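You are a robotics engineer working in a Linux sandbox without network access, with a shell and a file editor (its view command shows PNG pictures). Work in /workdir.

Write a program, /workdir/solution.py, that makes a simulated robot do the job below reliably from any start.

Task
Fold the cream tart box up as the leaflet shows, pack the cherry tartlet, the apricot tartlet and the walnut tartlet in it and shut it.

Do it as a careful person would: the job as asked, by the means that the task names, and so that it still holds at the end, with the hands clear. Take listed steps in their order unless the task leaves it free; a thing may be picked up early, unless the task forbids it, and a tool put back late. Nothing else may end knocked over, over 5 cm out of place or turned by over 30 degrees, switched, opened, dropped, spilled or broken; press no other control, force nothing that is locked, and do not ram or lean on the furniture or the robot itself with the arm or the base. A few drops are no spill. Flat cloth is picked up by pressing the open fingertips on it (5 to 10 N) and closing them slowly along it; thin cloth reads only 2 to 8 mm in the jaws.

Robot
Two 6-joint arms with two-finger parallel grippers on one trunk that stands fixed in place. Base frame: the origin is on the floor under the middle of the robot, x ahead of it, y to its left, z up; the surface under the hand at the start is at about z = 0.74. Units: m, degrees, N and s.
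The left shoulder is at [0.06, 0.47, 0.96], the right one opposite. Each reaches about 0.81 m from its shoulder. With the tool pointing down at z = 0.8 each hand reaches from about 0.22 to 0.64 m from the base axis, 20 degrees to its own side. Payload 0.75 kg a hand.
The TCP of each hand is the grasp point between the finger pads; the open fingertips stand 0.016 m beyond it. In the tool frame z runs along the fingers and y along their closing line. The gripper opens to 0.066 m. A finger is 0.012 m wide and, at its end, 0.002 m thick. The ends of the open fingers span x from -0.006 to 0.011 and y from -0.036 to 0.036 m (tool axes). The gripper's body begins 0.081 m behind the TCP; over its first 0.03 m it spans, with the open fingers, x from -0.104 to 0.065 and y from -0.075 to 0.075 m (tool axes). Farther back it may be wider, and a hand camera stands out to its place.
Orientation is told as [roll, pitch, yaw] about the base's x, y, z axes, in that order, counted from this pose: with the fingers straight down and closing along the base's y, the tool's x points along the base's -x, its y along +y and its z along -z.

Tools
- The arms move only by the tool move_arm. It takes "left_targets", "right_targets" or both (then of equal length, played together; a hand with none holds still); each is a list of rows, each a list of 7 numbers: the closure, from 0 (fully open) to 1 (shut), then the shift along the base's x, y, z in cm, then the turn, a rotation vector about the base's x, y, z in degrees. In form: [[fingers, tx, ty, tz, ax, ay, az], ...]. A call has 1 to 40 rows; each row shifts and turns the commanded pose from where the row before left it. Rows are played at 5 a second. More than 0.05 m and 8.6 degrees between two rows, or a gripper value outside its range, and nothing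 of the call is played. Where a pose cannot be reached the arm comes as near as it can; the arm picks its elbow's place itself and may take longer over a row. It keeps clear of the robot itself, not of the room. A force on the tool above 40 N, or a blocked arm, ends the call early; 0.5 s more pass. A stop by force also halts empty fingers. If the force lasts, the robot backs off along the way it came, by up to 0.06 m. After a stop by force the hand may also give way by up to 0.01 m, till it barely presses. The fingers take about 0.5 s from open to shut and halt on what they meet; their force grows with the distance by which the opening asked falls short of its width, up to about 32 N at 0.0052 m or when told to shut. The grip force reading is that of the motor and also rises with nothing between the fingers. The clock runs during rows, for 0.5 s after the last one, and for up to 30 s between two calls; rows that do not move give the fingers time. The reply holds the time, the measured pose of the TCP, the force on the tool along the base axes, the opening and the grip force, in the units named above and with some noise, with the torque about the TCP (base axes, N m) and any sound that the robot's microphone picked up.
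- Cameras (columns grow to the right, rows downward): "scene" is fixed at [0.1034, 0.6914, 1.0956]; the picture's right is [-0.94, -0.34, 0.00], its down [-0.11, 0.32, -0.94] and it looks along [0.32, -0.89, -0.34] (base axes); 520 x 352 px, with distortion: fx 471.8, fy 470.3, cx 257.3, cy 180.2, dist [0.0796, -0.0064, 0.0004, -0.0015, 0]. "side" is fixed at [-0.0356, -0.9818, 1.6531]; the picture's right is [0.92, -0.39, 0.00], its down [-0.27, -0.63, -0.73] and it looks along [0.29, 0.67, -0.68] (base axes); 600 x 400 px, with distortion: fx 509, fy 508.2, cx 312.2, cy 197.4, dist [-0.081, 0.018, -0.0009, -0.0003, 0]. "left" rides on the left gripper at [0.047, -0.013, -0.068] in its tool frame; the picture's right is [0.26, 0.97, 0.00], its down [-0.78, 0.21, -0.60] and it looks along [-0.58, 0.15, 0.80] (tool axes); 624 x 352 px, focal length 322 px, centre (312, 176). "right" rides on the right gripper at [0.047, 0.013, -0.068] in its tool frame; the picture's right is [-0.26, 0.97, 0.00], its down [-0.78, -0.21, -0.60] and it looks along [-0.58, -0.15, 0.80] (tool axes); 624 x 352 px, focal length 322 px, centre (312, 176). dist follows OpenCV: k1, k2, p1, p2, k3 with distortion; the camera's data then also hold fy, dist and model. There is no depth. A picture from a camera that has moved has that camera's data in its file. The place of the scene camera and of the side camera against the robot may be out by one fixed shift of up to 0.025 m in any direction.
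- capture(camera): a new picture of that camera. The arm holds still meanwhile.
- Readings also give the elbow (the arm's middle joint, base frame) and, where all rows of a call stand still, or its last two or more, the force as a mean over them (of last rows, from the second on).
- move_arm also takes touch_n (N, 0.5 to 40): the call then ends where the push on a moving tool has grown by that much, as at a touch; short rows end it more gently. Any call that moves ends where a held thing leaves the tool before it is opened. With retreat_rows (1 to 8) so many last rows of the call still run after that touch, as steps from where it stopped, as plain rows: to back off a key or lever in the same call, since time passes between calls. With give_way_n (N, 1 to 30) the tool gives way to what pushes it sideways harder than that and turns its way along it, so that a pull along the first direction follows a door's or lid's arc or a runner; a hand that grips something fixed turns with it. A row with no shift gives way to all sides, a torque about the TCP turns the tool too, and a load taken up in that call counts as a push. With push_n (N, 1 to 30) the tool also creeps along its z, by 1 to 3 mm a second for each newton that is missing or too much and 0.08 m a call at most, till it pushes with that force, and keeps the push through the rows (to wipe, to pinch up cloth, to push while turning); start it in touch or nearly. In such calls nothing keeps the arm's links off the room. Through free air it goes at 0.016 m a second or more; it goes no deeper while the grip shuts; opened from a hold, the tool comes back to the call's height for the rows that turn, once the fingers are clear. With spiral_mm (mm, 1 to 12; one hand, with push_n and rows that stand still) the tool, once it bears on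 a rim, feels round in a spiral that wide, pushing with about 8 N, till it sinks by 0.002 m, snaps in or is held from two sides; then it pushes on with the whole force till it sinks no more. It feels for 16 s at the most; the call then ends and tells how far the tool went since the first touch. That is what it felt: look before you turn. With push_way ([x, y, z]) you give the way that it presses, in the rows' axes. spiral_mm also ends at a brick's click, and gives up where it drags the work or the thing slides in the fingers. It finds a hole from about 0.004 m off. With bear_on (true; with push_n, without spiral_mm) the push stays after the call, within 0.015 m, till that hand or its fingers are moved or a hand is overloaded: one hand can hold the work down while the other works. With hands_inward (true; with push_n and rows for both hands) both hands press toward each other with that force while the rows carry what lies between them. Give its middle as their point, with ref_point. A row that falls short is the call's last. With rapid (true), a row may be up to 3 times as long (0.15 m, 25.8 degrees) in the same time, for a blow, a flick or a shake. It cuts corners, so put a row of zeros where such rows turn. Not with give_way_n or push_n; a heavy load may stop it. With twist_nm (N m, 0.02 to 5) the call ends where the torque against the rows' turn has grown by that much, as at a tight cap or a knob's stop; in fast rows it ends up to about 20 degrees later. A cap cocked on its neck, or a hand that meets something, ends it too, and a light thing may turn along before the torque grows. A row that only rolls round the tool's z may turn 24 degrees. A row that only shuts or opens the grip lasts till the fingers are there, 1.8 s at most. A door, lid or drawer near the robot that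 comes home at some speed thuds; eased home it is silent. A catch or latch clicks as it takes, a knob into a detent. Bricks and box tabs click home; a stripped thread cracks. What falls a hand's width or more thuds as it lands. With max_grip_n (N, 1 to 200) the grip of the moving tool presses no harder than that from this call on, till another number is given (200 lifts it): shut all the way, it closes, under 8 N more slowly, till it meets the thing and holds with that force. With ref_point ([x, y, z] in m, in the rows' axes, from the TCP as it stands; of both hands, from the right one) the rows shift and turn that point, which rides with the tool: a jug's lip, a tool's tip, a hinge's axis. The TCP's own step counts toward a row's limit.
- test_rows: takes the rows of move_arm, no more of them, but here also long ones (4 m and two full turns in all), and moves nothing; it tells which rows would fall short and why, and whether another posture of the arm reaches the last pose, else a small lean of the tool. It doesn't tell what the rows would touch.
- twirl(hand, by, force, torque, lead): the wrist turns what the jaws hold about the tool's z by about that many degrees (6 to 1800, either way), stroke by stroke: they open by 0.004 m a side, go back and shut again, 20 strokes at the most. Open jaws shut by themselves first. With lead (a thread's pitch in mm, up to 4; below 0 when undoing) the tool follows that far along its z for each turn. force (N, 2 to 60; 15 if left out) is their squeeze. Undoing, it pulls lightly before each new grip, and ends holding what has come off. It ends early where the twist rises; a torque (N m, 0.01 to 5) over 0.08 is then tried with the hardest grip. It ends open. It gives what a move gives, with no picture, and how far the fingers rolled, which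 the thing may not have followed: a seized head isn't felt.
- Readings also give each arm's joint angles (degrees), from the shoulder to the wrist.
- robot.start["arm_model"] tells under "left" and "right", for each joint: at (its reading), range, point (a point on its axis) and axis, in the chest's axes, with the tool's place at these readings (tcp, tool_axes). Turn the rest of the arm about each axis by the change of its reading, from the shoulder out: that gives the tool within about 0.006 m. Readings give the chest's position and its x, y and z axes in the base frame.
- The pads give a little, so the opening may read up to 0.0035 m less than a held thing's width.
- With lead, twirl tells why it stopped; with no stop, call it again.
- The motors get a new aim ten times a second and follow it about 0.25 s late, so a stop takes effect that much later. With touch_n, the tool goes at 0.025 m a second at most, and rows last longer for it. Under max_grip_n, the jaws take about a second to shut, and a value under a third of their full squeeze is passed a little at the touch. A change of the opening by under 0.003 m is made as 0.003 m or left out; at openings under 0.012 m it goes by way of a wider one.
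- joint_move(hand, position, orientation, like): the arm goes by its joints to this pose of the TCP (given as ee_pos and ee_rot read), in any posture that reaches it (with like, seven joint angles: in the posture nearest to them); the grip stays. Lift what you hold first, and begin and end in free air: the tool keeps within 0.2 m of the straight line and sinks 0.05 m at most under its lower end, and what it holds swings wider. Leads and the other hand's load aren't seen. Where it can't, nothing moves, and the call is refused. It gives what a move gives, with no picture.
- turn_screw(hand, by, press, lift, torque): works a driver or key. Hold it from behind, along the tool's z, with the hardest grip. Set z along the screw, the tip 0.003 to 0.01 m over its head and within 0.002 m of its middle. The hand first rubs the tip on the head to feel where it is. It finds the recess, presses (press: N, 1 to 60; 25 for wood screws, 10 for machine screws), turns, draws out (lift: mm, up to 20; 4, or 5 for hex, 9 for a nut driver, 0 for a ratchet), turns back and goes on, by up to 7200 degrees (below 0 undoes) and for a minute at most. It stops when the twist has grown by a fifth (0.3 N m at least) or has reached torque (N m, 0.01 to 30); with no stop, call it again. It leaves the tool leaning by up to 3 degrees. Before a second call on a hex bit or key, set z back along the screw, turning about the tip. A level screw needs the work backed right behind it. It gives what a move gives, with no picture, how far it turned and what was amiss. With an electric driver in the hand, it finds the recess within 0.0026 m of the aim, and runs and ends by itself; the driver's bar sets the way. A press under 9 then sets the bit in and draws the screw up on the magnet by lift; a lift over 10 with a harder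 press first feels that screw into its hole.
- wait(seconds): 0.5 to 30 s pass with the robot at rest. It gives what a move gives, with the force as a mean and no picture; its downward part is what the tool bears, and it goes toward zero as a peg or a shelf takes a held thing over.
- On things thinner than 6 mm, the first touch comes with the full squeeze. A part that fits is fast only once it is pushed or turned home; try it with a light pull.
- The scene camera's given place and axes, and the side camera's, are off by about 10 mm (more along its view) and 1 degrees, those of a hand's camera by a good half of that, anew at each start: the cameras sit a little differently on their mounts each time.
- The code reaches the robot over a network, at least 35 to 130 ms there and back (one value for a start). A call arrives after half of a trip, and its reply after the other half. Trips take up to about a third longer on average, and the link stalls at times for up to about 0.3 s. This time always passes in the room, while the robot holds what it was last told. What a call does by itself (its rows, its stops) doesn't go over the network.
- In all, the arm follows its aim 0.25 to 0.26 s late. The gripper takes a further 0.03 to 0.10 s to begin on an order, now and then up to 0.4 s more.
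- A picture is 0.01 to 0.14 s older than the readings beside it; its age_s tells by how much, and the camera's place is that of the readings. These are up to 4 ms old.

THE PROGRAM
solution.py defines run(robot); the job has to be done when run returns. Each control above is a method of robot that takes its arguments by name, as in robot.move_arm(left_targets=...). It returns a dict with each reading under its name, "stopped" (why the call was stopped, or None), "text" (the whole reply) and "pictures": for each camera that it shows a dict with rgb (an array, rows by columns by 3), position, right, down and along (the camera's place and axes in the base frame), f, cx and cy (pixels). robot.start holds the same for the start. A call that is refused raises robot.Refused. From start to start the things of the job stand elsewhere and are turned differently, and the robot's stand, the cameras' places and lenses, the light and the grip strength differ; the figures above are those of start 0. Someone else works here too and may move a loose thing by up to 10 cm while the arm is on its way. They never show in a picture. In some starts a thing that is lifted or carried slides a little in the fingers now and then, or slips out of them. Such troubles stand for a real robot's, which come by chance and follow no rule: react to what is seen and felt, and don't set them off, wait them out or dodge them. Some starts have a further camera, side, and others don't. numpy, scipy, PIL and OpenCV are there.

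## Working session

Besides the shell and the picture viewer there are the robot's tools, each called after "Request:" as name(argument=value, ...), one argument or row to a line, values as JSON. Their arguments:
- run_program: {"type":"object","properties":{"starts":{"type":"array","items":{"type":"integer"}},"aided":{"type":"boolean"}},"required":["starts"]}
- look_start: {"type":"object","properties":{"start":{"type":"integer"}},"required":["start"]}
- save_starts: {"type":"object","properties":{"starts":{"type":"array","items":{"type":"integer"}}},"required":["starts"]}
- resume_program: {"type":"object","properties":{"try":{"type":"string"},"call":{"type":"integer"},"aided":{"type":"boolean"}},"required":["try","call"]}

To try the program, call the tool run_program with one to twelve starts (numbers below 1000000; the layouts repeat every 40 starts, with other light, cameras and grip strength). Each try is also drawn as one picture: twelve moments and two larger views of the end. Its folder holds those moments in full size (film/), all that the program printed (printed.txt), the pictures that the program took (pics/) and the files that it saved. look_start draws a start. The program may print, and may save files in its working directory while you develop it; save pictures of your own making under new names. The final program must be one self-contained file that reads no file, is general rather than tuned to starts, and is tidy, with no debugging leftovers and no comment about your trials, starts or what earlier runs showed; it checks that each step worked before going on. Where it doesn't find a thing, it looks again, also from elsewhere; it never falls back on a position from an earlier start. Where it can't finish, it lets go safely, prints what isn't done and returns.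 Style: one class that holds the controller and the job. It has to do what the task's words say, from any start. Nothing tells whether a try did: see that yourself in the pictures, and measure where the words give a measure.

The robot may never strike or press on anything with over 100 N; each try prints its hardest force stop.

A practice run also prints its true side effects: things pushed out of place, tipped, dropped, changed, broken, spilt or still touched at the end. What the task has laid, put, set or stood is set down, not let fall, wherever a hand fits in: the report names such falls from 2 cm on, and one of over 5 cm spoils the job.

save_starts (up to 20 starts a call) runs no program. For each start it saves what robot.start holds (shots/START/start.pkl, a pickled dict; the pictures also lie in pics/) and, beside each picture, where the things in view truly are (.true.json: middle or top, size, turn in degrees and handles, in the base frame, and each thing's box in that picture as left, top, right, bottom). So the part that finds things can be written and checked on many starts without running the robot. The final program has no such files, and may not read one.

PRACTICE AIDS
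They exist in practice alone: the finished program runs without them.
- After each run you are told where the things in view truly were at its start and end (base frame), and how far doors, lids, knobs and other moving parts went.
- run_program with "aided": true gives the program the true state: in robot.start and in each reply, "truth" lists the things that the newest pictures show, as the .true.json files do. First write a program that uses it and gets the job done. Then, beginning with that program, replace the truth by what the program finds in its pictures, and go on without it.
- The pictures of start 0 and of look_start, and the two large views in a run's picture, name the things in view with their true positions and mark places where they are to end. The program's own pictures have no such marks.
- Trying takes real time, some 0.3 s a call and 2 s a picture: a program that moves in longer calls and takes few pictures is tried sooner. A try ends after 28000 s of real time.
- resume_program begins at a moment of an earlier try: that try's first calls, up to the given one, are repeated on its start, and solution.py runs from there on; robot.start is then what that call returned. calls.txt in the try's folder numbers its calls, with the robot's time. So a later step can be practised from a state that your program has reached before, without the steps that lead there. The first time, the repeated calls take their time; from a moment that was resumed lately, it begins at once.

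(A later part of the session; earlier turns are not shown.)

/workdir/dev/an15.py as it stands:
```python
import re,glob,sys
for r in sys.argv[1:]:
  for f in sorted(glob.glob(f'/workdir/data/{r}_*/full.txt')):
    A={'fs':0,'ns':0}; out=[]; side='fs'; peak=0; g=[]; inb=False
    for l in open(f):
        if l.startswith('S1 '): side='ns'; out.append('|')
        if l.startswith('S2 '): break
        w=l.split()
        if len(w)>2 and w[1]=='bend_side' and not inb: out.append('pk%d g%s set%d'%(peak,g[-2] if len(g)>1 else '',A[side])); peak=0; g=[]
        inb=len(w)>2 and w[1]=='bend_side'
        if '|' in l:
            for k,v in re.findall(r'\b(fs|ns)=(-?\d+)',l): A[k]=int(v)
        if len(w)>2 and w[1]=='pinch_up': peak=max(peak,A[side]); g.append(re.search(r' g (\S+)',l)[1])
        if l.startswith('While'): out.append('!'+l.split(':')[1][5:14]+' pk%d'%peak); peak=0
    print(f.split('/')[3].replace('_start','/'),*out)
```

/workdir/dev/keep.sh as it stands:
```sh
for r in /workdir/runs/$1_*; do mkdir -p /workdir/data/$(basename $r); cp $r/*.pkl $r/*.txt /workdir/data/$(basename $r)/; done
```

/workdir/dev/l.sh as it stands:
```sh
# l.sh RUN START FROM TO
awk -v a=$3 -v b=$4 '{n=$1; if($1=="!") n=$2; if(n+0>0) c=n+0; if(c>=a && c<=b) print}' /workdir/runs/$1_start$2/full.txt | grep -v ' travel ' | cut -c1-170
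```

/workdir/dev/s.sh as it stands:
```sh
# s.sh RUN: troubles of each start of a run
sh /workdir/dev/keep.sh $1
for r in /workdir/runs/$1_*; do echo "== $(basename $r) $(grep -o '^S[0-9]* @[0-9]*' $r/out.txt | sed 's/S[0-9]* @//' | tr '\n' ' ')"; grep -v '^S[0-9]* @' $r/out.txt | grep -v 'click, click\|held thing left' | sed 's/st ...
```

Request:
run_program(
  starts=[90,40,41,52,57,58,59,61,62,63],
  aided=true,
)

```text
start 90: the program ran to its end; ended at 931 s after 365 calls; force stops 0; side effects: none; picture: runs/081_start90/film.png
truly, at the start (base frame, m): cream tart box middle [0.294, -0.063, 0.741], turned -167.0 degrees; cherry tartlet middle [0.354, 0.398, 0.754], turned -171.0 degrees; cream tart box inside top [0.294, -0.064, 0.743], turned -167.0 degrees; apricot tartlet middle [0.363, 0.316, 0.754], turned -131.0 degrees; walnut tartlet middle [0.371, 0.235, 0.754], turned -91.0 degrees; cream tart box front wall middle [0.266, 0.051, 0.741], turned to -0.0 degrees (shut 90.0, open 0.0); cream tart box wall top middle [0.26, 0.078, 0.741], turned to -0.0 degrees (shut 90.0, open 0.0); cream tart box inner wall middle [0.253, 0.106, 0.741], turned to 0.0 degrees (shut 90.0, open 0.0); cream tart box left side middle [0.413, -0.034, 0.741], turned to 0.0 degrees (shut 90.0, open 0.0); cream tart box left front ear middle [0.385, 0.08, 0.741], turned to -0.0 degrees (shut 90.0, open 0.0); cream tart box right side middle [0.174, -0.091, 0.741], turned to 0.0 degrees (shut 90.0, open 0.0); cream tart box right front ear middle [0.147, 0.023, 0.741], turned to -0.0 degrees (shut 90.0, open 0.0); cream tart box back wall middle [0.321, -0.176, 0.741], turned to -0.0 degrees (shut 90.0, open 0.0); cream tart box left back ear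 middle [0.44, -0.147, 0.741], turned to 0.0 degrees (shut 90.0, open 0.0); cream tart box right back ear middle [0.202, -0.204, 0.741], turned to 0.0 degrees (shut 90.0, open 0.0); black baking tray middle [0.363, 0.316, 0.746], turned -171.0 degrees
truly, at the end (base frame, m): cream tart box middle [0.339, -0.053, 0.741], turned -180.0 degrees; cherry tartlet middle [0.335, -0.013, 0.752], turned -142.0 degrees; cream tart box inside top [0.339, -0.054, 0.743], turned -180.0 degrees; apricot tartlet middle [0.298, -0.077, 0.752], turned -109.0 degrees; walnut tartlet middle [0.375, -0.069, 0.752], turned -62.0 degrees; black baking tray middle [0.363, 0.316, 0.746], turned -171.0 degrees; cream tart box back wall middle [0.34, -0.145, 0.767], turned to 87.8 degrees (shut 90.0, open 0.0); cream tart box right back ear middle [0.27, -0.141, 0.767], turned to 90.0 degrees (shut 90.0, open 0.0); cream tart box left back ear middle [0.41, -0.14, 0.767], turned to 90.0 degrees (shut 90.0, open 0.0); cream tart box lid middle [0.339, -0.059, 0.788], turned to 94.3 degrees (shut 90.0, open 0.0); cream tart box right lid wing middle [0.246, -0.057, 0.769], turned to 87.9 degrees (shut 90.0, open 0.0); cream tart box wall top middle [0.339, 0.036, 0.792], turned to 83.0 degrees (shut 90.0, open 0.0); cream tart box right side middle [0.242, -0.053, 0.767], turned to 89.6 degrees (shut 90.0, open 0.0); cream tart box front wall middle [0.339, 0.039, 0.767], turned to 89.5 degrees (shut 90.0, open 0.0); cream tart box left lid wing middle [0.433, -0.056, 0.769], turned to 87.9 degrees (shut 90.0, open 0.0); cream tart box inner wall middle [0.339, 0.032, 0.768], turned to 96.1 degrees (shut 90.0, open 0.0)
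truly, parts that move: cream tart box front wall turns from 90 (shut) to 0 (open) degrees: -0 at the start, -1.9 to 90.6 on the way, 89.5 at the end; cream tart box wall top turns from 90 (shut) to 0 (open) degrees: -0 at the start, -0.1 to 100.1 on the way, 83 at the end; cream tart box inner wall turns from 90 (shut) to 0 (open) degrees: 0 at the start, 0 to 109.1 on the way, 96.1 at the end; cream tart box left side turns from 90 (shut) to 0 (open) degrees: 0 at the start, 0 to 136.1 on the way, 89.6 at the end; cream tart box left front ear turns from 90 (shut) to 0 (open) degrees: -0 at the start, -2.3 to 146.2 on the way, 89.6 at the end; cream tart box right side turns from 90 (shut) to 0 (open) degrees: 0 at the start, 0 to 134.9 on the way, 89.6 at the end; cream tart box right front ear turns from 90 (shut) to 0 (open) degrees: -0 at the start, -0.9 to 146.8 on the way, 89.6 at the end; cream tart box back wall turns from 90 (shut) to 0 (open) degrees: -0 at the start, -1.7 to 90.5 on the way, 87.8 at the end

start 40: the program ran to its end; ended at 855 s after 322 calls; force stops 0; side effects: none; picture: runs/081_start40/film.png
truly, at the start (base frame, m): cream tart box middle [0.328, -0.128, 0.741], turned 154.0 degrees; cherry tartlet middle [0.473, 0.152, 0.754], turned 62.0 degrees; cream tart box inside top [0.327, -0.129, 0.743], turned 154.0 degrees; apricot tartlet middle [0.402, 0.194, 0.754], turned 102.0 degrees; walnut tartlet middle [0.332, 0.237, 0.754], turned 142.0 degrees; cream tart box front wall middle [0.379, -0.023, 0.741], turned to -0.0 degrees (shut 90.0, open 0.0); cream tart box wall top middle [0.391, 0.003, 0.741], turned to -0.0 degrees (shut 90.0, open 0.0); cream tart box right side middle [0.217, -0.074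, 0.741], turned to 0.0 degrees (shut 90.0, open 0.0); cream tart box left side middle [0.438, -0.181, 0.741], turned to 0.0 degrees (shut 90.0, open 0.0); cream tart box inner wall middle [0.403, 0.028, 0.741], turned to -0.0 degrees (shut 90.0, open 0.0); cream tart box right front ear middle [0.269, 0.031, 0.741], turned to -0.0 degrees (shut 90.0, open 0.0); black baking tray middle [0.402, 0.194, 0.746], turned 62.0 degrees; cream tart box left front ear middle [0.489, -0.075, 0.741], turned to -0.0 degrees (shut 90.0, open 0.0); cream tart box back wall middle [0.277, -0.233, 0.741], turned to -0.0 degrees (shut 90.0, open 0.0); cream tart box left back ear middle [0.387, -0.286, 0.741], turned to 0.0 degrees (shut 90.0, open 0.0); cream tart box lid middle [0.228, -0.333, 0.741], turned to -0.0 degrees (shut 90.0, open 0.0)
truly, at the end (base frame, m): cream tart box middle [0.338, -0.056, 0.741], turned -179.0 degrees; cherry tartlet middle [0.333, -0.017, 0.752], turned 39.0 degrees; cream tart box inside top [0.338, -0.058, 0.743], turned -179.0 degrees; apricot tartlet middle [0.295, -0.074, 0.752], turned 126.0 degrees; walnut tartlet middle [0.373, -0.075, 0.752], turned 173.0 degrees; cream tart box back wall middle [0.34, -0.148, 0.767], turned to 89.1 degrees (shut 90.0, open 0.0); cream tart box right back ear middle [0.27, -0.146, 0.767], turned to 90.8 degrees (shut 90.0, open 0.0); black baking tray middle [0.402, 0.194, 0.746], turned 62.0 degrees; cream tart box left back ear middle [0.409, -0.143, 0.767], turned to 90.8 degrees (shut 90.0, open 0.0); cream tart box lid middle [0.338, -0.062, 0.788], turned to 93.1 degrees (shut 90.0, open 0.0); cream tart box right lid wing middle [0.244, -0.062, 0.769], turned to 87.9 degrees (shut 90.0, open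 0.0); cream tart box wall top middle [0.336, 0.032, 0.792], turned to 83.2 degrees (shut 90.0, open 0.0); cream tart box right side middle [0.24, -0.058, 0.767], turned to 89.5 degrees (shut 90.0, open 0.0); cream tart box front wall middle [0.336, 0.035, 0.767], turned to 89.5 degrees (shut 90.0, open 0.0); cream tart box right front ear middle [0.267, 0.031, 0.767], turned to 89.6 degrees (shut 90.0, open 0.0); cream tart box left lid wing middle [0.431, -0.058, 0.769], turned to 87.9 degrees (shut 90.0, open 0.0)
truly, parts that move: cream tart box front wall turns from 90 (shut) to 0 (open) degrees: -0 at the start, -0.6 to 90.5 on the way, 89.5 at the end; cream tart box wall top turns from 90 (shut) to 0 (open) degrees: -0 at the start, -0.2 to 96.5 on the way, 83.2 at the end; cream tart box right side turns from 90 (shut) to 0 (open) degrees: 0 at the start, 0 to 135.3 on the way, 89.5 at the end; cream tart box left side turns from 90 (shut) to 0 (open) degrees: 0 at the start, 0 to 135.5 on the way, 89.5 at the end; cream tart box inner wall turns from 90 (shut) to 0 (open) degrees: -0 at the start, -0 to 109.1 on the way, 95.9 at the end; cream tart box right front ear turns from 90 (shut) to 0 (open) degrees: -0 at the start, -1.4 to 146.1 on the way, 89.6 at the end; cream tart box left front ear turns from 90 (shut) to 0 (open) degrees: -0 at the start, -1.6 to 145.6 on the way, 89.6 at the end; cream tart box back wall turns from 90 (shut) to 0 (open) degrees: -0 at the start, -1.8 to 90.5 on the way, 89.1 at the end

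start 41: the program ran to its end; ended at 857 s after 323 calls; force stops 0; side effects: none; picture: runs/081_start41/film.png
truly, at the start (base frame, m): cream tart box middle [0.404, -0.074, 0.741], turned 177.0 degrees; cherry tartlet middle [0.431, 0.214, 0.754], turned -16.0 degrees; cream tart box inside top [0.404, -0.076, 0.743], turned 177.0 degrees; apricot tartlet middle [0.457, 0.292, 0.754], turned 24.0 degrees; walnut tartlet middle [0.483, 0.37, 0.754], turned 64.0 degrees; cream tart box right side middle [0.281, -0.068, 0.741], turned to 0.0 degrees (shut 90.0, open 0.0); cream tart box front wall middle [0.41, 0.042, 0.741], turned to -0.0 degrees (shut 90.0, open 0.0); cream tart box right front ear middle [0.288, 0.049, 0.741], turned to -0.0 degrees (shut 90.0, open 0.0); cream tart box wall top middle [0.411, 0.071, 0.741], turned to -0.0 degrees (shut 90.0, open 0.0); cream tart box inner wall middle [0.413, 0.098, 0.741], turned to 0.0 degrees (shut 90.0, open 0.0); cream tart box back wall middle [0.398, -0.191, 0.741], turned to -0.0 degrees (shut 90.0, open 0.0); cream tart box right back ear middle [0.276, -0.184, 0.741], turned to 0.0 degrees (shut 90.0, open 0.0); cream tart box left side middle [0.526, -0.081, 0.741], turned to 0.0 degrees (shut 90.0, open 0.0); cream tart box left front ear middle [0.532, 0.037, 0.741], turned to -0.0 degrees (shut 90.0, open 0.0); black baking tray middle [0.457, 0.292, 0.746], turned -16.0 degrees; cream tart box left back ear middle [0.52, -0.197, 0.741], turned to 0.0 degrees (shut 90.0, open 0.0)
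truly, at the end (base frame, m): cream tart box middle [0.348, -0.058, 0.741], turned -178.0 degrees; cherry tartlet middle [0.305, -0.078, 0.752], turned 12.0 degrees; cream tart box inside top [0.348, -0.06, 0.743], turned -178.0 degrees; apricot tartlet middle [0.389, -0.083, 0.752], turned 56.0 degrees; walnut tartlet middle [0.343, -0.021, 0.752], turned 94.0 degrees; cream tart box right back ear middle [0.281, -0.148, 0.767], turned to 91.6 degrees (shut 90.0, open 0.0); cream tart box back wall middle [0.351, -0.15, 0.767], turned to 89.1 degrees (shut 90.0, open 0.0); black baking tray middle [0.457, 0.292, 0.746], turned -16.0 degrees; cream tart box left back ear middle [0.42, -0.143, 0.767], turned to 91.6 degrees (shut 90.0, open 0.0); cream tart box lid middle [0.348, -0.064, 0.788], turned to 93.1 degrees (shut 90.0, open 0.0); cream tart box right lid wing middle [0.254, -0.064, 0.769], turned to 87.9 degrees (shut 90.0, open 0.0); cream tart box wall top middle [0.345, 0.031, 0.792], turned to 84.1 degrees (shut 90.0, open 0.0); cream tart box right side middle [0.25, -0.061, 0.767], turned to 89.6 degrees (shut 90.0, open 0.0); cream tart box front wall middle [0.345, 0.034, 0.767], turned to 89.5 degrees (shut 90.0, open 0.0); cream tart box right front ear middle [0.277, 0.028, 0.767], turned to 89.6 degrees (shut 90.0, open 0.0); cream tart box inner wall middle [0.345, 0.027, 0.768], turned to 95.1 degrees (shut 90.0, open 0.0)
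truly, parts that move: cream tart box right side turns from 90 (shut) to 0 (open) degrees: 0 at the start, 0 to 135.3 on the way, 89.6 at the end; cream tart box front wall turns from 90 (shut) to 0 (open) degrees: -0 at the start, -3.7 to 89.9 on the way, 89.5 at the end; cream tart box right front ear turns from 90 (shut) to 0 (open) degrees: -0 at the start, -2.8 to 146.5 on the way, 89.6 at the end; cream tart box wall top turns from 90 (shut) to 0 (open) degrees: -0 at the start, -0.1 to 98.3 on the way, 84.1 at the end; cream tart box inner wall turns from 90 (shut) to 0 (open) degrees: 0 at the start, 0 to 109 on the way, 95.1 at the end; cream tart box back wall turns from 90 (shut) to 0 (open) degrees: -0 at the start, -0.5 to 90.5 on the way, 89.1 at the end; cream tart box right back ear turns from 90 (shut) to 0 (open) degrees: 0 at the start, -1.4 to 147.2 on the way, 91.6 at the end; cream tart box left side turns from 90 (shut) to 0 (open) degrees: 0 at the start, -0.1 to 135.8 on the way, 89.6 at the end

start 52: the program ran to its end; ended at 850 s after 327 calls; force stops 0; side effects: none; picture: runs/081_start52/film.png
truly, at the start (base frame, m): cream tart box middle [0.355, -0.055, 0.741], turned 176.0 degrees; cherry tartlet middle [0.289, 0.297, 0.754], turned -106.0 degrees; cream tart box inside top [0.355, -0.057, 0.743], turned 176.0 degrees; apricot tartlet middle [0.367, 0.271, 0.754], turned -66.0 degrees; walnut tartlet middle [0.445, 0.245, 0.754], turned -26.0 degrees; cream tart box right side middle [0.233, -0.048, 0.741], turned to 0.0 degrees (shut 90.0, open 0.0); black baking tray middle [0.367, 0.271, 0.746], turned -106.0 degrees; cream tart box right front ear middle [0.24, 0.07, 0.741], turned to -0.0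 degrees (shut 90.0, open 0.0); cream tart box front wall middle [0.362, 0.061, 0.741], turned to -0.0 degrees (shut 90.0, open 0.0); cream tart box right back ear middle [0.226, -0.164, 0.741], turned to 0.0 degrees (shut 90.0, open 0.0); cream tart box back wall middle [0.348, -0.172, 0.741], turned to -0.0 degrees (shut 90.0, open 0.0); cream tart box wall top middle [0.364, 0.09, 0.741], turned to -0.0 degrees (shut 90.0, open 0.0); cream tart box inner wall middle [0.366, 0.118, 0.741], turned to 0.0 degrees (shut 90.0, open 0.0); cream tart box left side middle [0.478, -0.063, 0.741], turned to 0.0 degrees (shut 90.0, open 0.0); cream tart box left front ear middle [0.485, 0.055, 0.741], turned to -0.0 degrees (shut 90.0, open 0.0); cream tart box left back ear middle [0.47, -0.179, 0.741], turned to 0.0 degrees (shut 90.0, open 0.0)
truly, at the end (base frame, m): cream tart box middle [0.343, -0.061, 0.741], turned -179.0 degrees; cherry tartlet middle [0.383, -0.082, 0.752], turned -55.0 degrees; cream tart box inside top [0.343, -0.063, 0.743], turned -179.0 degrees; apricot tartlet middle [0.3, -0.079, 0.752], turned -37.0 degrees; walnut tartlet middle [0.335, -0.019, 0.752], turned -1.0 degrees; black baking tray middle [0.367, 0.271, 0.746], turned -106.0 degrees; cream tart box back wall middle [0.345, -0.153, 0.767], turned to 88.7 degrees (shut 90.0, open 0.0); cream tart box right back ear middle [0.275, -0.15, 0.767], turned to 91.1 degrees (shut 90.0, open 0.0); cream tart box left back ear middle [0.414, -0.147, 0.767], turned to 91.1 degrees (shut 90.0, open 0.0); cream tart box lid middle [0.343, -0.067, 0.788], turned to 93.5 degrees (shut 90.0, open 0.0); cream tart box right lid wing middle [0.249, -0.067, 0.769], turned to 87.9 degrees (shut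 90.0, open 0.0); cream tart box right side middle [0.245, -0.063, 0.767], turned to 89.6 degrees (shut 90.0, open 0.0); cream tart box wall top middle [0.341, 0.028, 0.792], turned to 83.0 degrees (shut 90.0, open 0.0); cream tart box left lid wing middle [0.436, -0.062, 0.769], turned to 87.9 degrees (shut 90.0, open 0.0); cream tart box front wall middle [0.341, 0.031, 0.767], turned to 89.5 degrees (shut 90.0, open 0.0); cream tart box left side middle [0.44, -0.059, 0.767], turned to 89.6 degrees (shut 90.0, open 0.0)
truly, parts that move: cream tart box right side turns from 90 (shut) to 0 (open) degrees: 0 at the start, 0 to 135 on the way, 89.6 at the end; cream tart box right front ear turns from 90 (shut) to 0 (open) degrees: -0 at the start, -1.1 to 146.7 on the way, 89.6 at the end; cream tart box front wall turns from 90 (shut) to 0 (open) degrees: -0 at the start, -0.8 to 90.8 on the way, 89.5 at the end; cream tart box right back ear turns from 90 (shut) to 0 (open) degrees: 0 at the start, -1.1 to 146.3 on the way, 91.1 at the end; cream tart box back wall turns from 90 (shut) to 0 (open) degrees: -0 at the start, -1.5 to 90.5 on the way, 88.7 at the end; cream tart box wall top turns from 90 (shut) to 0 (open) degrees: -0 at the start, -0.1 to 103.3 on the way, 83 at the end; cream tart box inner wall turns from 90 (shut) to 0 (open) degrees: 0 at the start, 0 to 108.8 on the way, 96.2 at the end; cream tart box left side turns from 90 (shut) to 0 (open) degrees: 0 at the start, 0 to 135.8 on the way, 89.6 at the end

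start 57: the program ran to its end; ended at 827 s after 334 calls; force stops 0; side effects: none; picture: runs/081_start57/film.png
truly, at the start (base frame, m): cream tart box middle [0.416, -0.072, 0.741], turned 166.0 degrees; cherry tartlet middle [0.629, 0.183, 0.754], turned 55.0 degrees; cream tart box inside top [0.416, -0.073, 0.743], turned 166.0 degrees; apricot tartlet middle [0.564, 0.233, 0.754], turned 95.0 degrees; walnut tartlet middle [0.499, 0.283, 0.754], turned 135.0 degrees; cream tart box right side middle [0.297, -0.042, 0.741], turned to 0.0 degrees (shut 90.0, open 0.0); cream tart box right front ear middle [0.326, 0.072, 0.741], turned to -0.0 degrees (shut 90.0, open 0.0); cream tart box inner wall middle [0.458, 0.096, 0.741], turned to 0.0 degrees (shut 90.0, open 0.0); cream tart box right back ear middle [0.269, -0.155, 0.741], turned to 0.0 degrees (shut 90.0, open 0.0); cream tart box wall top middle [0.451, 0.069, 0.741], turned to -0.0 degrees (shut 90.0, open 0.0); cream tart box front wall middle [0.444, 0.042, 0.741], turned to -0.0 degrees (shut 90.0, open 0.0); cream tart box back wall middle [0.388, -0.185, 0.741], turned to -0.0 degrees (shut 90.0, open 0.0); black baking tray middle [0.564, 0.233, 0.746], turned 55.0 degrees; cream tart box right lid wing middle [0.251, -0.269, 0.741], turned to 0.0 degrees (shut 90.0, open 0.0); cream tart box left front ear middle [0.563, 0.013, 0.741], turned to -0.0 degrees (shut 90.0, open 0.0); cream tart box lid middle [0.361, -0.293, 0.741], turned to 0.0 degrees (shut 90.0, open 0.0)
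truly, at the end (base frame, m): cream tart box middle [0.343, -0.059, 0.741], turned -179.0 degrees; cherry tartlet middle [0.378, -0.075, 0.752], turned 22.0 degrees; cream tart box inside top [0.343, -0.061, 0.743], turned -179.0 degrees; apricot tartlet middle [0.341, -0.02, 0.752], turned 59.0 degrees; walnut tartlet middle [0.301, -0.079, 0.752], turned 93.0 degrees; cream tart box back wall middle [0.345, -0.151, 0.767], turned to 88.8 degrees (shut 90.0, open 0.0); cream tart box right back ear middle [0.275, -0.148, 0.767], turned to 91.2 degrees (shut 90.0, open 0.0); cream tart box left back ear middle [0.414, -0.145, 0.767], turned to 91.2 degrees (shut 90.0, open 0.0); cream tart box lid middle [0.343, -0.065, 0.788], turned to 93.4 degrees (shut 90.0, open 0.0); cream tart box right lid wing middle [0.249, -0.065, 0.769], turned to 87.9 degrees (shut 90.0, open 0.0); cream tart box right side middle [0.245, -0.061, 0.767], turned to 89.6 degrees (shut 90.0, open 0.0); cream tart box wall top middle [0.341, 0.029, 0.792], turned to 83.4 degrees (shut 90.0, open 0.0); cream tart box left lid wing middle [0.437, -0.061, 0.769], turned to 87.9 degrees (shut 90.0, open 0.0); cream tart box front wall middle [0.341, 0.033, 0.767], turned to 89.5 degrees (shut 90.0, open 0.0); cream tart box left side middle [0.44, -0.057, 0.767], turned to 89.6 degrees (shut 90.0, open 0.0); cream tart box right front ear middle [0.272, 0.028, 0.767], turned to 89.6 degrees (shut 90.0, open 0.0)
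truly, parts that move: cream tart box right side turns from 90 (shut) to 0 (open) degrees: 0 at the start, 0 to 135.7 on the way, 89.6 at the end; cream tart box right front ear turns from 90 (shut) to 0 (open) degrees: -0 at the start, -2.9 to 146.8 on the way, 89.6 at the end; cream tart box inner wall turns from 90 (shut) to 0 (open) degrees: 0 at the start, 0 to 108.9 on the way, 95.7 at the end; cream tart box right back ear turns from 90 (shut) to 0 (open) degrees: 0 at the start, -1.9 to 146.3 on the way, 91.2 at the end; cream tart box wall top turns from 90 (shut) to 0 (open) degrees: -0 at the start, -0.2 to 102.9 on the way, 83.4 at the end; cream tart box front wall turns from 90 (shut) to 0 (open) degrees: -0 at the start, -3.3 to 90.5 on the way, 89.5 at the end; cream tart box back wall turns from 90 (shut) to 0 (open) degrees: -0 at the start, -0.7 to 90.5 on the way, 88.8 at the end; cream tart box right lid wing turns from 90 (shut) to 0 (open) degrees: 0 at the start, 0 to 144.4 on the way, 87.9 at the end

start 58: the program ran to its end; ended at 902 s after 353 calls; force stops 1, the hardest at 44 N; side effects: none; picture: runs/081_start58/film.png
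truly, at the start (base frame, m): cream tart box middle [0.344, -0.158, 0.741], turned 174.0 degrees; cherry tartlet middle [0.459, 0.255, 0.754], turned 164.0 degrees; cream tart box inside top [0.344, -0.159, 0.743], turned 174.0 degrees; apricot tartlet middle [0.433, 0.177, 0.754], turned -156.0 degrees; walnut tartlet middle [0.407, 0.099, 0.754], turned -116.0 degrees; cream tart box front wall middle [0.356, -0.041, 0.741], turned to -0.0 degrees (shut 90.0, open 0.0); cream tart box wall top middle [0.359, -0.013, 0.741], turned to -0.0 degrees (shut 90.0, open 0.0); cream tart box right side middle [0.222, -0.145, 0.741], turned to 0.0 degrees (shut 90.0, open 0.0); cream tart box inner wall middle [0.362, 0.015, 0.741], turned to 0.0 degrees (shut 90.0, open 0.0); cream tart box right front ear middle [0.234, -0.028, 0.741], turned to -0.0 degrees (shut 90.0, open 0.0); cream tart box left side middle [0.466, -0.17, 0.741], turned to 0.0 degrees (shut 90.0, open 0.0); cream tart box left front ear middle [0.478, -0.053, 0.741], turned to -0.0 degrees (shut 90.0, open 0.0); cream tart box back wall middle [0.332, -0.274, 0.741], turned to -0.0 degrees (shut 90.0, open 0.0); cream tart box right back ear middle [0.21, -0.26, 0.741], turned to 0.0 degrees (shut 90.0, open 0.0); cream tart box left back ear middle [0.454, -0.286, 0.741], turned to 0.0 degrees (shut 90.0, open 0.0); tart box leaflet middle [0.642, -0.203, 0.873], turned -94.0 degrees
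truly, at the end (base frame, m): cream tart box middle [0.343, -0.056, 0.741], turned -178.0 degrees; cherry tartlet middle [0.336, -0.014, 0.752], turned -165.0 degrees; cream tart box inside top [0.343, -0.057, 0.743], turned -178.0 degrees; apricot tartlet middle [0.373, -0.068, 0.752], turned -125.0 degrees; walnut tartlet middle [0.302, -0.074, 0.752], turned -134.0 degrees; cream tart box back wall middle [0.346, -0.148, 0.767], turned to 88.9 degrees (shut 90.0, open 0.0); cream tart box right back ear middle [0.276, -0.145, 0.767], turned to 91.4 degrees (shut 90.0, open 0.0); cream tart box left back ear middle [0.415, -0.141, 0.767], turned to 91.4 degrees (shut 90.0, open 0.0); cream tart box lid middle [0.343, -0.062, 0.788], turned to 93.3 degrees (shut 90.0, open 0.0); black baking tray middle [0.433, 0.177, 0.746], turned 164.0 degrees; cream tart box right lid wing middle [0.25, -0.062, 0.769], turned to 87.9 degrees (shut 90.0, open 0.0); cream tart box right side middle [0.246, -0.058, 0.767], turned to 89.6 degrees (shut 90.0, open 0.0); cream tart box wall top middle [0.341, 0.033, 0.792], turned to 83.7 degrees (shut 90.0, open 0.0); cream tart box left lid wing middle [0.437, -0.057, 0.769], turned to 87.9 degrees (shut 90.0, open 0.0); cream tart box front wall middle [0.341, 0.036, 0.767], turned to 89.5 degrees (shut 90.0, open 0.0); cream tart box right front ear middle [0.273, 0.031, 0.767], turned to 89.6 degrees (shut 90.0, open 0.0)
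truly, parts that move: cream tart box front wall turns from 90 (shut) to 0 (open) degrees: -0 at the start, -2.9 to 90.5 on the way, 89.5 at the end; cream tart box wall top turns from 90 (shut) to 0 (open) degrees: -0 at the start, -0.1 to 97 on the way, 83.7 at the end; cream tart box right side turns from 90 (shut) to 0 (open) degrees: 0 at the start, 0 to 135 on the way, 89.6 at the end; cream tart box inner wall turns from 90 (shut) to 0 (open) degrees: 0 at the start, 0 to 109.7 on the way, 95.4 at the end; cream tart box right front ear turns from 90 (shut) to 0 (open) degrees: -0 at the start, -1.1 to 146.2 on the way, 89.6 at the end; cream tart box left side turns from 90 (shut) to 0 (open) degrees: 0 at the start, 0 to 135.7 on the way, 89.6 at the end; cream tart box left front ear turns from 90 (shut) to 0 (open) degrees: -0 at the start, -1.8 to 143.8 on the way, 89.6 at the end; cream tart box back wall turns from 90 (shut) to 0 (open) degrees: -0 at the start, -1.7 to 90.5 on the way, 88.9 at the end

start 59: the program ran to its end; ended at 876 s after 332 calls; force stops 0; side effects: none; picture: runs/081_start59/film.png
truly, at the start (base frame, m): cream tart box middle [0.338, -0.055, 0.741], turned 163.0 degrees; cherry tartlet middle [0.49, 0.312, 0.754], turned 113.0 degrees; cream tart box inside top [0.337, -0.057, 0.743], turned 163.0 degrees; apricot tartlet middle [0.413, 0.284, 0.754], turned 153.0 degrees; walnut tartlet middle [0.336, 0.255, 0.754], turned -167.0 degrees; black baking tray middle [0.413, 0.284, 0.746], turned 113.0 degrees; cream tart box right side middle [0.22, -0.019, 0.741], turned to 0.0 degrees (shut 90.0, open 0.0); cream tart box front wall middle [0.372, 0.057, 0.741], turned to -0.0 degrees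 (shut 90.0, open 0.0); cream tart box right front ear middle [0.255, 0.093, 0.741], turned to -0.0 degrees (shut 90.0, open 0.0); cream tart box back wall middle [0.304, -0.167, 0.741], turned to -0.0 degrees (shut 90.0, open 0.0); cream tart box wall top middle [0.38, 0.084, 0.741], turned to -0.0 degrees (shut 90.0, open 0.0); cream tart box inner wall middle [0.388, 0.111, 0.741], turned to 0.0 degrees (shut 90.0, open 0.0); cream tart box left side middle [0.455, -0.091, 0.741], turned to 0.0 degrees (shut 90.0, open 0.0); cream tart box left front ear middle [0.489, 0.022, 0.741], turned to -0.0 degrees (shut 90.0, open 0.0); cream tart box left back ear middle [0.421, -0.202, 0.741], turned to 0.0 degrees (shut 90.0, open 0.0); cream tart box lid middle [0.271, -0.273, 0.741], turned to 0.0 degrees (shut 90.0, open 0.0)
truly, at the end (base frame, m): cream tart box middle [0.335, -0.065, 0.741], turned -180.0 degrees; cherry tartlet middle [0.326, -0.024, 0.752], turned 142.0 degrees; cream tart box inside top [0.335, -0.066, 0.743], turned -180.0 degrees; apricot tartlet middle [0.292, -0.086, 0.752], turned 177.0 degrees; walnut tartlet middle [0.371, -0.083, 0.752], turned -137.0 degrees; cream tart box back wall middle [0.335, -0.157, 0.767], turned to 88.6 degrees (shut 90.0, open 0.0); cream tart box right back ear middle [0.266, -0.153, 0.767], turned to 91.0 degrees (shut 90.0, open 0.0); black baking tray middle [0.413, 0.284, 0.746], turned 113.0 degrees; cream tart box left back ear middle [0.405, -0.152, 0.767], turned to 91.0 degrees (shut 90.0, open 0.0); cream tart box lid middle [0.335, -0.071, 0.788], turned to 93.6 degrees (shut 90.0, open 0.0); cream tart box right lid wing middle [0.241, -0.069, 0.769], turned to 87.9 degrees (shut 90.0, open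 0.0); cream tart box right side middle [0.237, -0.065, 0.767], turned to 89.6 degrees (shut 90.0, open 0.0); cream tart box wall top middle [0.334, 0.024, 0.792], turned to 82.9 degrees (shut 90.0, open 0.0); cream tart box left lid wing middle [0.428, -0.068, 0.769], turned to 87.9 degrees (shut 90.0, open 0.0); cream tart box left side middle [0.432, -0.064, 0.767], turned to 89.6 degrees (shut 90.0, open 0.0); cream tart box front wall middle [0.334, 0.027, 0.767], turned to 89.5 degrees (shut 90.0, open 0.0)
truly, parts that move: cream tart box right side turns from 90 (shut) to 0 (open) degrees: 0 at the start, 0 to 135.1 on the way, 89.6 at the end; cream tart box front wall turns from 90 (shut) to 0 (open) degrees: -0 at the start, -3.5 to 90.5 on the way, 89.5 at the end; cream tart box right front ear turns from 90 (shut) to 0 (open) degrees: -0 at the start, -2.8 to 146.4 on the way, 89.6 at the end; cream tart box back wall turns from 90 (shut) to 0 (open) degrees: -0 at the start, -0.4 to 90.5 on the way, 88.6 at the end; cream tart box wall top turns from 90 (shut) to 0 (open) degrees: -0 at the start, -0.1 to 99.7 on the way, 82.9 at the end; cream tart box inner wall turns from 90 (shut) to 0 (open) degrees: 0 at the start, 0 to 109.3 on the way, 96.2 at the end; cream tart box left side turns from 90 (shut) to 0 (open) degrees: 0 at the start, 0 to 135.9 on the way, 89.6 at the end; cream tart box left front ear turns from 90 (shut) to 0 (open) degrees: -0 at the start, -2 to 145.3 on the way, 89.6 at the end

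start 61: the program ran to its end; ended at 889 s after 357 calls; force stops 0; side effects: none; picture: runs/081_start61/film.png
truly, at the start (base frame, m): cream tart box middle [0.355, -0.15, 0.741], turned -173.0 degrees; cherry tartlet middle [0.541, 0.111, 0.754], turned 77.0 degrees; cream tart box inside top [0.355, -0.152, 0.743], turned -173.0 degrees; apricot tartlet middle [0.462, 0.133, 0.754], turned 117.0 degrees; walnut tartlet middle [0.383, 0.156, 0.754], turned 157.0 degrees; cream tart box left side middle [0.476, -0.135, 0.741], turned to 0.0 degrees (shut 90.0, open 0.0); cream tart box back wall middle [0.369, -0.266, 0.741], turned to -0.0 degrees (shut 90.0, open 0.0); cream tart box front wall middle [0.34, -0.034, 0.741], turned to -0.0 degrees (shut 90.0, open 0.0); cream tart box left back ear middle [0.491, -0.25, 0.741], turned to 0.0 degrees (shut 90.0, open 0.0); cream tart box left front ear middle [0.462, -0.018, 0.741], turned to -0.0 degrees (shut 90.0, open 0.0); cream tart box wall top middle [0.337, -0.006, 0.741], turned to -0.0 degrees (shut 90.0, open 0.0); cream tart box right side middle [0.233, -0.165, 0.741], turned to 0.0 degrees (shut 90.0, open 0.0); cream tart box inner wall middle [0.333, 0.022, 0.741], turned to 0.0 degrees (shut 90.0, open 0.0); cream tart box right back ear middle [0.248, -0.28, 0.741], turned to 0.0 degrees (shut 90.0, open 0.0); cream tart box right front ear middle [0.219, -0.049, 0.741], turned to -0.0 degrees (shut 90.0, open 0.0); black baking tray middle [0.462, 0.133, 0.746], turned 77.0 degrees
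truly, at the end (base frame, m): cream tart box middle [0.346, -0.059, 0.741], turned 180.0 degrees; cherry tartlet middle [0.344, -0.022, 0.752], turned 53.0 degrees; cream tart box inside top [0.346, -0.061, 0.743], turned 180.0 degrees; apricot tartlet middle [0.304, -0.078, 0.752], turned 89.0 degrees; walnut tartlet middle [0.383, -0.076, 0.752], turned -174.0 degrees; cream tart box back wall middle [0.346, -0.151, 0.767], turned to 88.8 degrees (shut 90.0, open 0.0); cream tart box right back ear middle [0.276, -0.147, 0.767], turned to 90.1 degrees (shut 90.0, open 0.0); cream tart box left back ear middle [0.416, -0.147, 0.767], turned to 90.1 degrees (shut 90.0, open 0.0); cream tart box lid middle [0.346, -0.065, 0.788], turned to 93.4 degrees (shut 90.0, open 0.0); cream tart box right lid wing middle [0.253, -0.062, 0.769], turned to 87.9 degrees (shut 90.0, open 0.0); cream tart box wall top middle [0.347, 0.03, 0.792], turned to 83.6 degrees (shut 90.0, open 0.0); cream tart box right side middle [0.249, -0.058, 0.767], turned to 89.5 degrees (shut 90.0, open 0.0); black baking tray middle [0.462, 0.133, 0.746], turned 77.0 degrees; cream tart box front wall middle [0.347, 0.033, 0.767], turned to 89.5 degrees (shut 90.0, open 0.0); cream tart box left lid wing middle [0.44, -0.063, 0.769], turned to 87.9 degrees (shut 90.0, open 0.0); cream tart box right front ear middle [0.278, 0.03, 0.767], turned to 89.6 degrees (shut 90.0, open 0.0)
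truly, parts that move: cream tart box left side turns from 90 (shut) to 0 (open) degrees: 0 at the start, 0 to 134.8 on the way, 89.5 at the end; cream tart box back wall turns from 90 (shut) to 0 (open) degrees: -0 at the start, -1.2 to 90.5 on the way, 88.8 at the end; cream tart box front wall turns from 90 (shut) to 0 (open) degrees: -0 at the start, -5.3 to 90.2 on the way, 89.5 at the end; cream tart box left back ear turns from 90 (shut) to 0 (open) degrees: 0 at the start, -2.3 to 146.9 on the way, 90.1 at the end; cream tart box left front ear turns from 90 (shut) to 0 (open) degrees: -0 at the start, -0.8 to 146 on the way, 89.6 at the end; cream tart box wall top turns from 90 (shut) to 0 (open) degrees: -0 at the start, -0.1 to 98.4 on the way, 83.6 at the end; cream tart box right side turns from 90 (shut) to 0 (open) degrees: 0 at the start, 0 to 134.9 on the way, 89.5 at the end; cream tart box inner wall turns from 90 (shut) to 0 (open) degrees: 0 at the start, 0 to 109 on the way, 95.6 at the end

start 62: the program ran to its end; ended at 845 s after 331 calls; force stops 0; side effects: none; picture: runs/081_start62/film.png
truly, at the start (base frame, m): cream tart box middle [0.463, -0.11, 0.741], turned 178.0 degrees; cherry tartlet middle [0.349, 0.32, 0.754], turned -147.0 degrees; cream tart box inside top [0.463, -0.111, 0.743], turned 178.0 degrees; apricot tartlet middle [0.39, 0.249, 0.754], turned -107.0 degrees; walnut tartlet middle [0.432, 0.178, 0.754], turned -67.0 degrees; cream tart box right front ear middle [0.344, 0.011, 0.741], turned to -0.0 degrees (shut 90.0, open 0.0); cream tart box right side middle [0.34, -0.106, 0.741], turned to 0.0 degrees (shut 90.0, open 0.0); cream tart box front wall middle [0.466, 0.007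, 0.741], turned to -0.0 degrees (shut 90.0, open 0.0); cream tart box wall top middle [0.467, 0.036, 0.741], turned to -0.0 degrees (shut 90.0, open 0.0); black baking tray middle [0.39, 0.249, 0.746], turned -147.0 degrees; cream tart box inner wall middle [0.468, 0.063, 0.741], turned to 0.0 degrees (shut 90.0, open 0.0); cream tart box right back ear middle [0.337, -0.222, 0.741], turned to 0.0 degrees (shut 90.0, open 0.0); cream tart box back wall middle [0.46, -0.226, 0.741], turned to -0.0 degrees (shut 90.0, open 0.0); cream tart box left front ear middle [0.589, 0.004, 0.741], turned to -0.0 degrees (shut 90.0, open 0.0); cream tart box left side middle [0.586, -0.113, 0.741], turned to 0.0 degrees (shut 90.0, open 0.0); cream tart box left back ear middle [0.582, -0.229, 0.741], turned to 0.0 degrees (shut 90.0, open 0.0)
truly, at the end (base frame, m): cream tart box middle [0.342, -0.059, 0.741], turned -179.0 degrees; cherry tartlet middle [0.336, -0.023, 0.752], turned -118.0 degrees; cream tart box inside top [0.342, -0.061, 0.743], turned -179.0 degrees; apricot tartlet middle [0.378, -0.078, 0.752], turned -75.0 degrees; walnut tartlet middle [0.301, -0.081, 0.752], turned -44.0 degrees; cream tart box back wall middle [0.343, -0.152, 0.767], turned to 87.6 degrees (shut 90.0, open 0.0); cream tart box right back ear middle [0.273, -0.148, 0.767], turned to 89.7 degrees (shut 90.0, open 0.0); black baking tray middle [0.39, 0.249, 0.746], turned -147.0 degrees; cream tart box left back ear middle [0.412, -0.147, 0.767], turned to 89.7 degrees (shut 90.0, open 0.0); cream tart box lid middle [0.342, -0.066, 0.788], turned to 94.5 degrees (shut 90.0, open 0.0); cream tart box right lid wing middle [0.248, -0.065, 0.769], turned to 87.9 degrees (shut 90.0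, open 0.0); cream tart box right side middle [0.244, -0.06, 0.767], turned to 89.6 degrees (shut 90.0, open 0.0); cream tart box wall top middle [0.341, 0.029, 0.792], turned to 84.1 degrees (shut 90.0, open 0.0); cream tart box left lid wing middle [0.436, -0.063, 0.769], turned to 87.9 degrees (shut 90.0, open 0.0); cream tart box front wall middle [0.341, 0.033, 0.767], turned to 89.5 degrees (shut 90.0, open 0.0); cream tart box left side middle [0.44, -0.058, 0.767], turned to 89.6 degrees (shut 90.0, open 0.0)
truly, parts that move: cream tart box right front ear turns from 90 (shut) to 0 (open) degrees: -0 at the start, -2.6 to 145.1 on the way, 89.6 at the end; cream tart box right side turns from 90 (shut) to 0 (open) degrees: 0 at the start, 0 to 135.1 on the way, 89.6 at the end; cream tart box front wall turns from 90 (shut) to 0 (open) degrees: -0 at the start, -2 to 90.5 on the way, 89.5 at the end; cream tart box wall top turns from 90 (shut) to 0 (open) degrees: -0 at the start, -0.2 to 98.8 on the way, 84.1 at the end; cream tart box inner wall turns from 90 (shut) to 0 (open) degrees: 0 at the start, 0 to 109 on the way, 95 at the end; cream tart box right back ear turns from 90 (shut) to 0 (open) degrees: 0 at the start, -1.2 to 146.2 on the way, 89.7 at the end; cream tart box back wall turns from 90 (shut) to 0 (open) degrees: -0 at the start, -0.9 to 90.5 on the way, 87.6 at the end; cream tart box left front ear turns from 90 (shut) to 0 (open) degrees: -0 at the start, -2.1 to 146.7 on the way, 89.6 at the end

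start 63: the program ran to its end; ended at 846 s after 321 calls; force stops 0; side effects: none; picture: runs/081_start63/film.png
truly, at the start (base frame, m): cream tart box middle [0.34, -0.067, 0.741], turned 169.0 degrees; cherry tartlet middle [0.376, 0.37, 0.754], turned -161.0 degrees; cream tart box inside top [0.34, -0.069, 0.743], turned 169.0 degrees; apricot tartlet middle [0.4, 0.291, 0.754], turned -121.0 degrees; walnut tartlet middle [0.423, 0.212, 0.754], turned -81.0 degrees; cream tart box right side middle [0.22, -0.044, 0.741], turned to 0.0 degrees (shut 90.0, open 0.0); cream tart box front wall middle [0.362, 0.048, 0.741], turned to -0.0 degrees (shut 90.0, open 0.0); cream tart box right front ear middle [0.242, 0.072, 0.741], turned to -0.0 degrees (shut 90.0, open 0.0); cream tart box wall top middle [0.368, 0.076, 0.741], turned to -0.0 degrees (shut 90.0, open 0.0); cream tart box inner wall middle [0.373, 0.103, 0.741], turned to 0.0 degrees (shut 90.0, open 0.0); cream tart box back wall middle [0.318, -0.182, 0.741], turned to -0.0 degrees (shut 90.0, open 0.0); cream tart box right back ear middle [0.198, -0.158, 0.741], turned to 0.0 degrees (shut 90.0, open 0.0); cream tart box left side middle [0.461, -0.09, 0.741], turned to 0.0 degrees (shut 90.0, open 0.0); black baking tray middle [0.4, 0.291, 0.746], turned -161.0 degrees; cream tart box left front ear middle [0.483, 0.025, 0.741], turned to -0.0 degrees (shut 90.0, open 0.0); cream tart box left back ear middle [0.438, -0.204, 0.741], turned to 0.0 degrees (shut 90.0, open 0.0)
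truly, at the end (base frame, m): cream tart box middle [0.341, -0.057, 0.741], turned -178.0 degrees; cherry tartlet middle [0.336, -0.019, 0.752], turned -133.0 degrees; cream tart box inside top [0.341, -0.058, 0.743], turned -178.0 degrees; apricot tartlet middle [0.376, -0.071, 0.752], turned -91.0 degrees; walnut tartlet middle [0.299, -0.079, 0.752], turned -54.0 degrees; cream tart box right back ear middle [0.275, -0.148, 0.767], turned to 90.1 degrees (shut 90.0, open 0.0); black baking tray middle [0.4, 0.291, 0.746], turned -161.0 degrees; cream tart box back wall middle [0.344, -0.149, 0.767], turned to 87.9 degrees (shut 90.0, open 0.0); cream tart box left back ear middle [0.414, -0.142, 0.767], turned to 90.1 degrees (shut 90.0, open 0.0); cream tart box lid middle [0.341, -0.064, 0.788], turned to 94.3 degrees (shut 90.0, open 0.0); cream tart box right lid wing middle [0.247, -0.065, 0.769], turned to 87.9 degrees (shut 90.0, open 0.0); cream tart box right side middle [0.243, -0.061, 0.767], turned to 89.6 degrees (shut 90.0, open 0.0); cream tart box wall top middle [0.337, 0.032, 0.792], turned to 84.0 degrees (shut 90.0, open 0.0); cream tart box front wall middle [0.337, 0.035, 0.767], turned to 89.5 degrees (shut 90.0, open 0.0); cream tart box left lid wing middle [0.434, -0.057, 0.769], turned to 87.9 degrees (shut 90.0, open 0.0); cream tart box right front ear middle [0.269, 0.029, 0.767], turned to 89.6 degrees (shut 90.0, open 0.0)
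truly, parts that move: cream tart box right side turns from 90 (shut) to 0 (open) degrees: 0 at the start, 0 to 135.7 on the way, 89.6 at the end; cream tart box front wall turns from 90 (shut) to 0 (open) degrees: -0 at the start, -0.6 to 90.5 on the way, 89.5 at the end; cream tart box right front ear turns from 90 (shut) to 0 (open) degrees: -0 at the start, -1.9 to 146.8 on the way, 89.6 at the end; cream tart box wall top turns from 90 (shut) to 0 (open) degrees: -0 at the start, -0.1 to 99.2 on the way, 84 at the end; cream tart box inner wall turns from 90 (shut) to 0 (open) degrees: 0 at the start, 0 to 109.1 on the way, 95.2 at the end; cream tart box back wall turns from 90 (shut) to 0 (open) degrees: -0 at the start, -1.8 to 90.5 on the way, 87.9 at the end; cream tart box right back ear turns from 90 (shut) to 0 (open) degrees: 0 at the start, -1.9 to 146 on the way, 90.1 at the end; cream tart box left side turns from 90 (shut) to 0 (open) degrees: 0 at the start, 0 to 135.9 on the way, 89.6 at the end
```

```bash
cd /workdir; sed -i "s/grep -v 'click, click'/grep -v 'click, click\\\\|held thing left'/; s/s\/While trying to\/>\/'/s\/While trying to\/>\/; s\/^\\\\(END.\\\\{12\\\\}\\\\).*\\\\(LID=[0-9]*\\\\).*\/\\\\1 \\\\2\/'/" dev/s.sh; sh dev/s.sh 081 110
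```

```text
== 081_start40 17 51 76 101 126 145 157 186 196 218 228 238 250 264 281 296 
END @322 t855 [ LID=93
== 081_start41 17 49 74 99 124 143 155 188 195 217 227 237 249 263 280 297 
END @323 t857 [ LID=93
== 081_start52 17 56 83 108 132 151 163 194 202 224 234 246 258 273 287 301 
291 LOOK l BAD 62/111 [-5.2 -2.3 -0.6] FW-3~1 ffe-3~3 nfe-3~3
END @327 t850 [ LID=94
== 081_start57 17 60 85 109 133 152 164 194 202 224 234 246 258 276 292 308 
END @334 t826 [ LID=93
== 081_start58 17 49 76 101 125 144 165 216 223 245 255 265 277 296 312 327 
  ! 176  4 (left hand): the force on the tool passed its limit at 44 N (the readings  
> roll the inner wall over:  4 (left hand): the force on the tool passed its limit at 44 N (the readings are f
316 LOOK l BAD 64/113 [-3.4 -3.9 -0.7] WT-3~2 IW+2~2 ffe-3~3 nfe-3~3
END @353 t902 [ LID=93
== 081_start59 17 58 83 107 132 151 163 197 204 226 236 248 260 277 292 306 
END @332 t875 [ LID=94
== 081_start61 17 73 101 125 149 168 180 223 231 253 263 275 287 301 315 331 
> raise the far side: the right hand holds no card.
END @357 t889 [ LID=93
== 081_start62 17 56 83 108 132 151 163 192 199 222 232 244 256 272 289 305 
END @331 t845 [ LID=95
== 081_start63 17 51 78 102 126 145 157 185 192 214 224 236 248 265 281 295 
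END @321 t846 [ LID=94
== 081_start90 17 77 106 130 155 174 186 223 231 255 265 277 289 305 320 339 
> raise the far side: the right hand holds no card.
END @365 t931 [ LID=94
```

```bash
cd /workdir && python3 dev/an15.py 081 | grep '!'; sh dev/l.sh 081 58 172 178 | cut -c1-120; echo; grep -B7 -m1 '^While' runs/081_start61/full.txt | cut -c1-120; echo;  grep -B7 -m1 '^While' runs/081_start90/full.txt | cut -c1-120; for s in 40 41 52 57; do grep -B1 -m1 bend_side runs/081_start$s/full.txt | cut -c1-120; done; grep -h 'roll_fron l \[-\?[0-9]* 1[0-3][0-9] 2' runs/08[01]_*/full.txt | awk '{printf "%s %s %s; ", $12,$13,$14}'
```

```text
081/61 pk30 g43.4 set12 !right han pk0 pk0 g set15 | pk41 g43.1 set16
081/90 pk32 g43.5 set17 !right han pk0 pk0 g set44 | pk40 g43.7 set15
173 LOOK l  132/162 [-6 -2.7 -0.4] FW+3~1
174 roll_fron l [-1 139 41] e [-1 0 1] F [-2 2 3] g 66.0 | [6 2 0]   
175 roll_fron l [1 132 23] e [1 3 0] F [-5 13 13] g 66.0 | [6 2 0]   
  ! 176 stopped in row 4 (left hand): the force on the tool passed its limit at 44 N (the readings  
177 roll_fron l [5 125 23] e [0 0 0] F [1 -3 -1] g 65.8 | [6 2 0]   
While trying to roll the inner wall over: stopped in row 4 (left hand): the force on the tool passed its limit at 44 N (
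178 withdraw l [3 162 67] e [-2 3 -2] F [1 -4 -4] g 66.0 | [6 2 1]   

44 travel r [121 -51 54] e [0 -1 -2] F [0 0 2] g 66.0 | [-8 -2 0]   
45 LOOK r  113/114 [-2.7 1.3 -0.2] 
46 come_down r [120 -51 16] e [-3 -1 -2] F [0 0 1] g 66.0 | [3 -2 0]   
47 settle r [124 -48 20] e [1 2 2] F [-1 0 -3] g 66.0 | [3 -2 0]   
48 settle r [123 -49 18] e [0 1 0] F [5 4 -3] g 66.0 | [3 -2 0]   
  ! 49 stopped in row 20 (right hand): the held thing left the tool; the commanded pose is now th  
51 bend_side r [67 -51 26] e [-2 -1 -3] F [1 1 2] g 0.0 | [-40 -3 0]  fs=15 
While trying to raise the far side: the right hand holds no card.

46 pinch_up r [105 -118 13] e [-5 -4 -1] F [-4 -1 11] g 43.5 | [-10 8 -2]  fs=32 fbe=-2 
48 pinch_up r [115 -115 12] e [0 -1 0] F [-5 -1 1] g 53.7 | [-9 5 1]  fs=17 
49 lift_off r [116 -115 37] e [0 -1 0] F [-1 0 -3] g 53.5 | [-8 4 1]  fbe=1 
50 travel r [123 -51 58] e [2 -1 2] F [1 0 1] g 65.5 | [-8 4 1]   
51 LOOK r  107/107 [-2.3 -1.9 -0.8] nfe+17~1
52 come_down r [123 -51 19] e [0 -1 0] F [-1 0 3] g 65.5 | [3 1 1]   
53 bend_side r [79 -50 42] e [9 0 14] F [-4 -1 19] g 11.0 | [-18 3 -1]  fs=90 
While trying to raise the far side: the right hand holds no card.
44 come_down r [121 -51 18] e [-1 -1 0] F [1 1 1] g 65.5 | [-1 -1 0]   
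45 bend_side r [71 -48 29] e [0 2 1] F [0 -4 3] g 1.9 | [-1 1 -1]  fs=135 
42 come_down r [121 -49 18] e [-1 1 0] F [1 0 2] g 65.6 | [2 -4 0]   
43 bend_side r [70 -50 29] e [0 0 1] F [0 1 4] g 2.1 | [5 -1 -1]  fs=135 
49 come_down r [122 -50 18] e [0 0 0] F [1 0 2] g 65.6 | [5 -1 0]   
50 bend_side r [71 -50 28] e [0 0 0] F [2 2 4] g 1.9 | [6 -1 -1]  fs=136 
53 settle r [123 -49 19] e [1 1 0] F [-5 -4 1] g 65.5 | [1 2 1]   
54 bend_side r [70 -50 28] e [0 0 0] F [1 1 3] g 2.0 | [1 2 0]  fs=136 
[-6 13 14]; [-3 8 7]; [-7 13 13]; [-1 6 5]; [-5 11 12]; [-1 6 6]; [-4 9 9]; [0 3 1]; [-6 7 9]; [-1 9 7]; [-4 7 7]; [-3 4 2]; [-5 11 12]; [-1 10 7]; [-4 6 7]; [-3 5 3]; [-4 8 9]; [-1 4 2]; [-4 7 9]; [-1 5 4]; [-6 9 10]; [-2 11 10]; [-5 13 13]; [1 -3 -1]; [-4 13 15]; [-4 17 13]; [-5 10 11]; [0 3 3]; [-4 7 8]; [-2 6 5]; [-6 11 12]; [-1 6 6]; [-5 9 9]; [-3 6 4]; [-4 7 5]; [-3 4 2]; 
```

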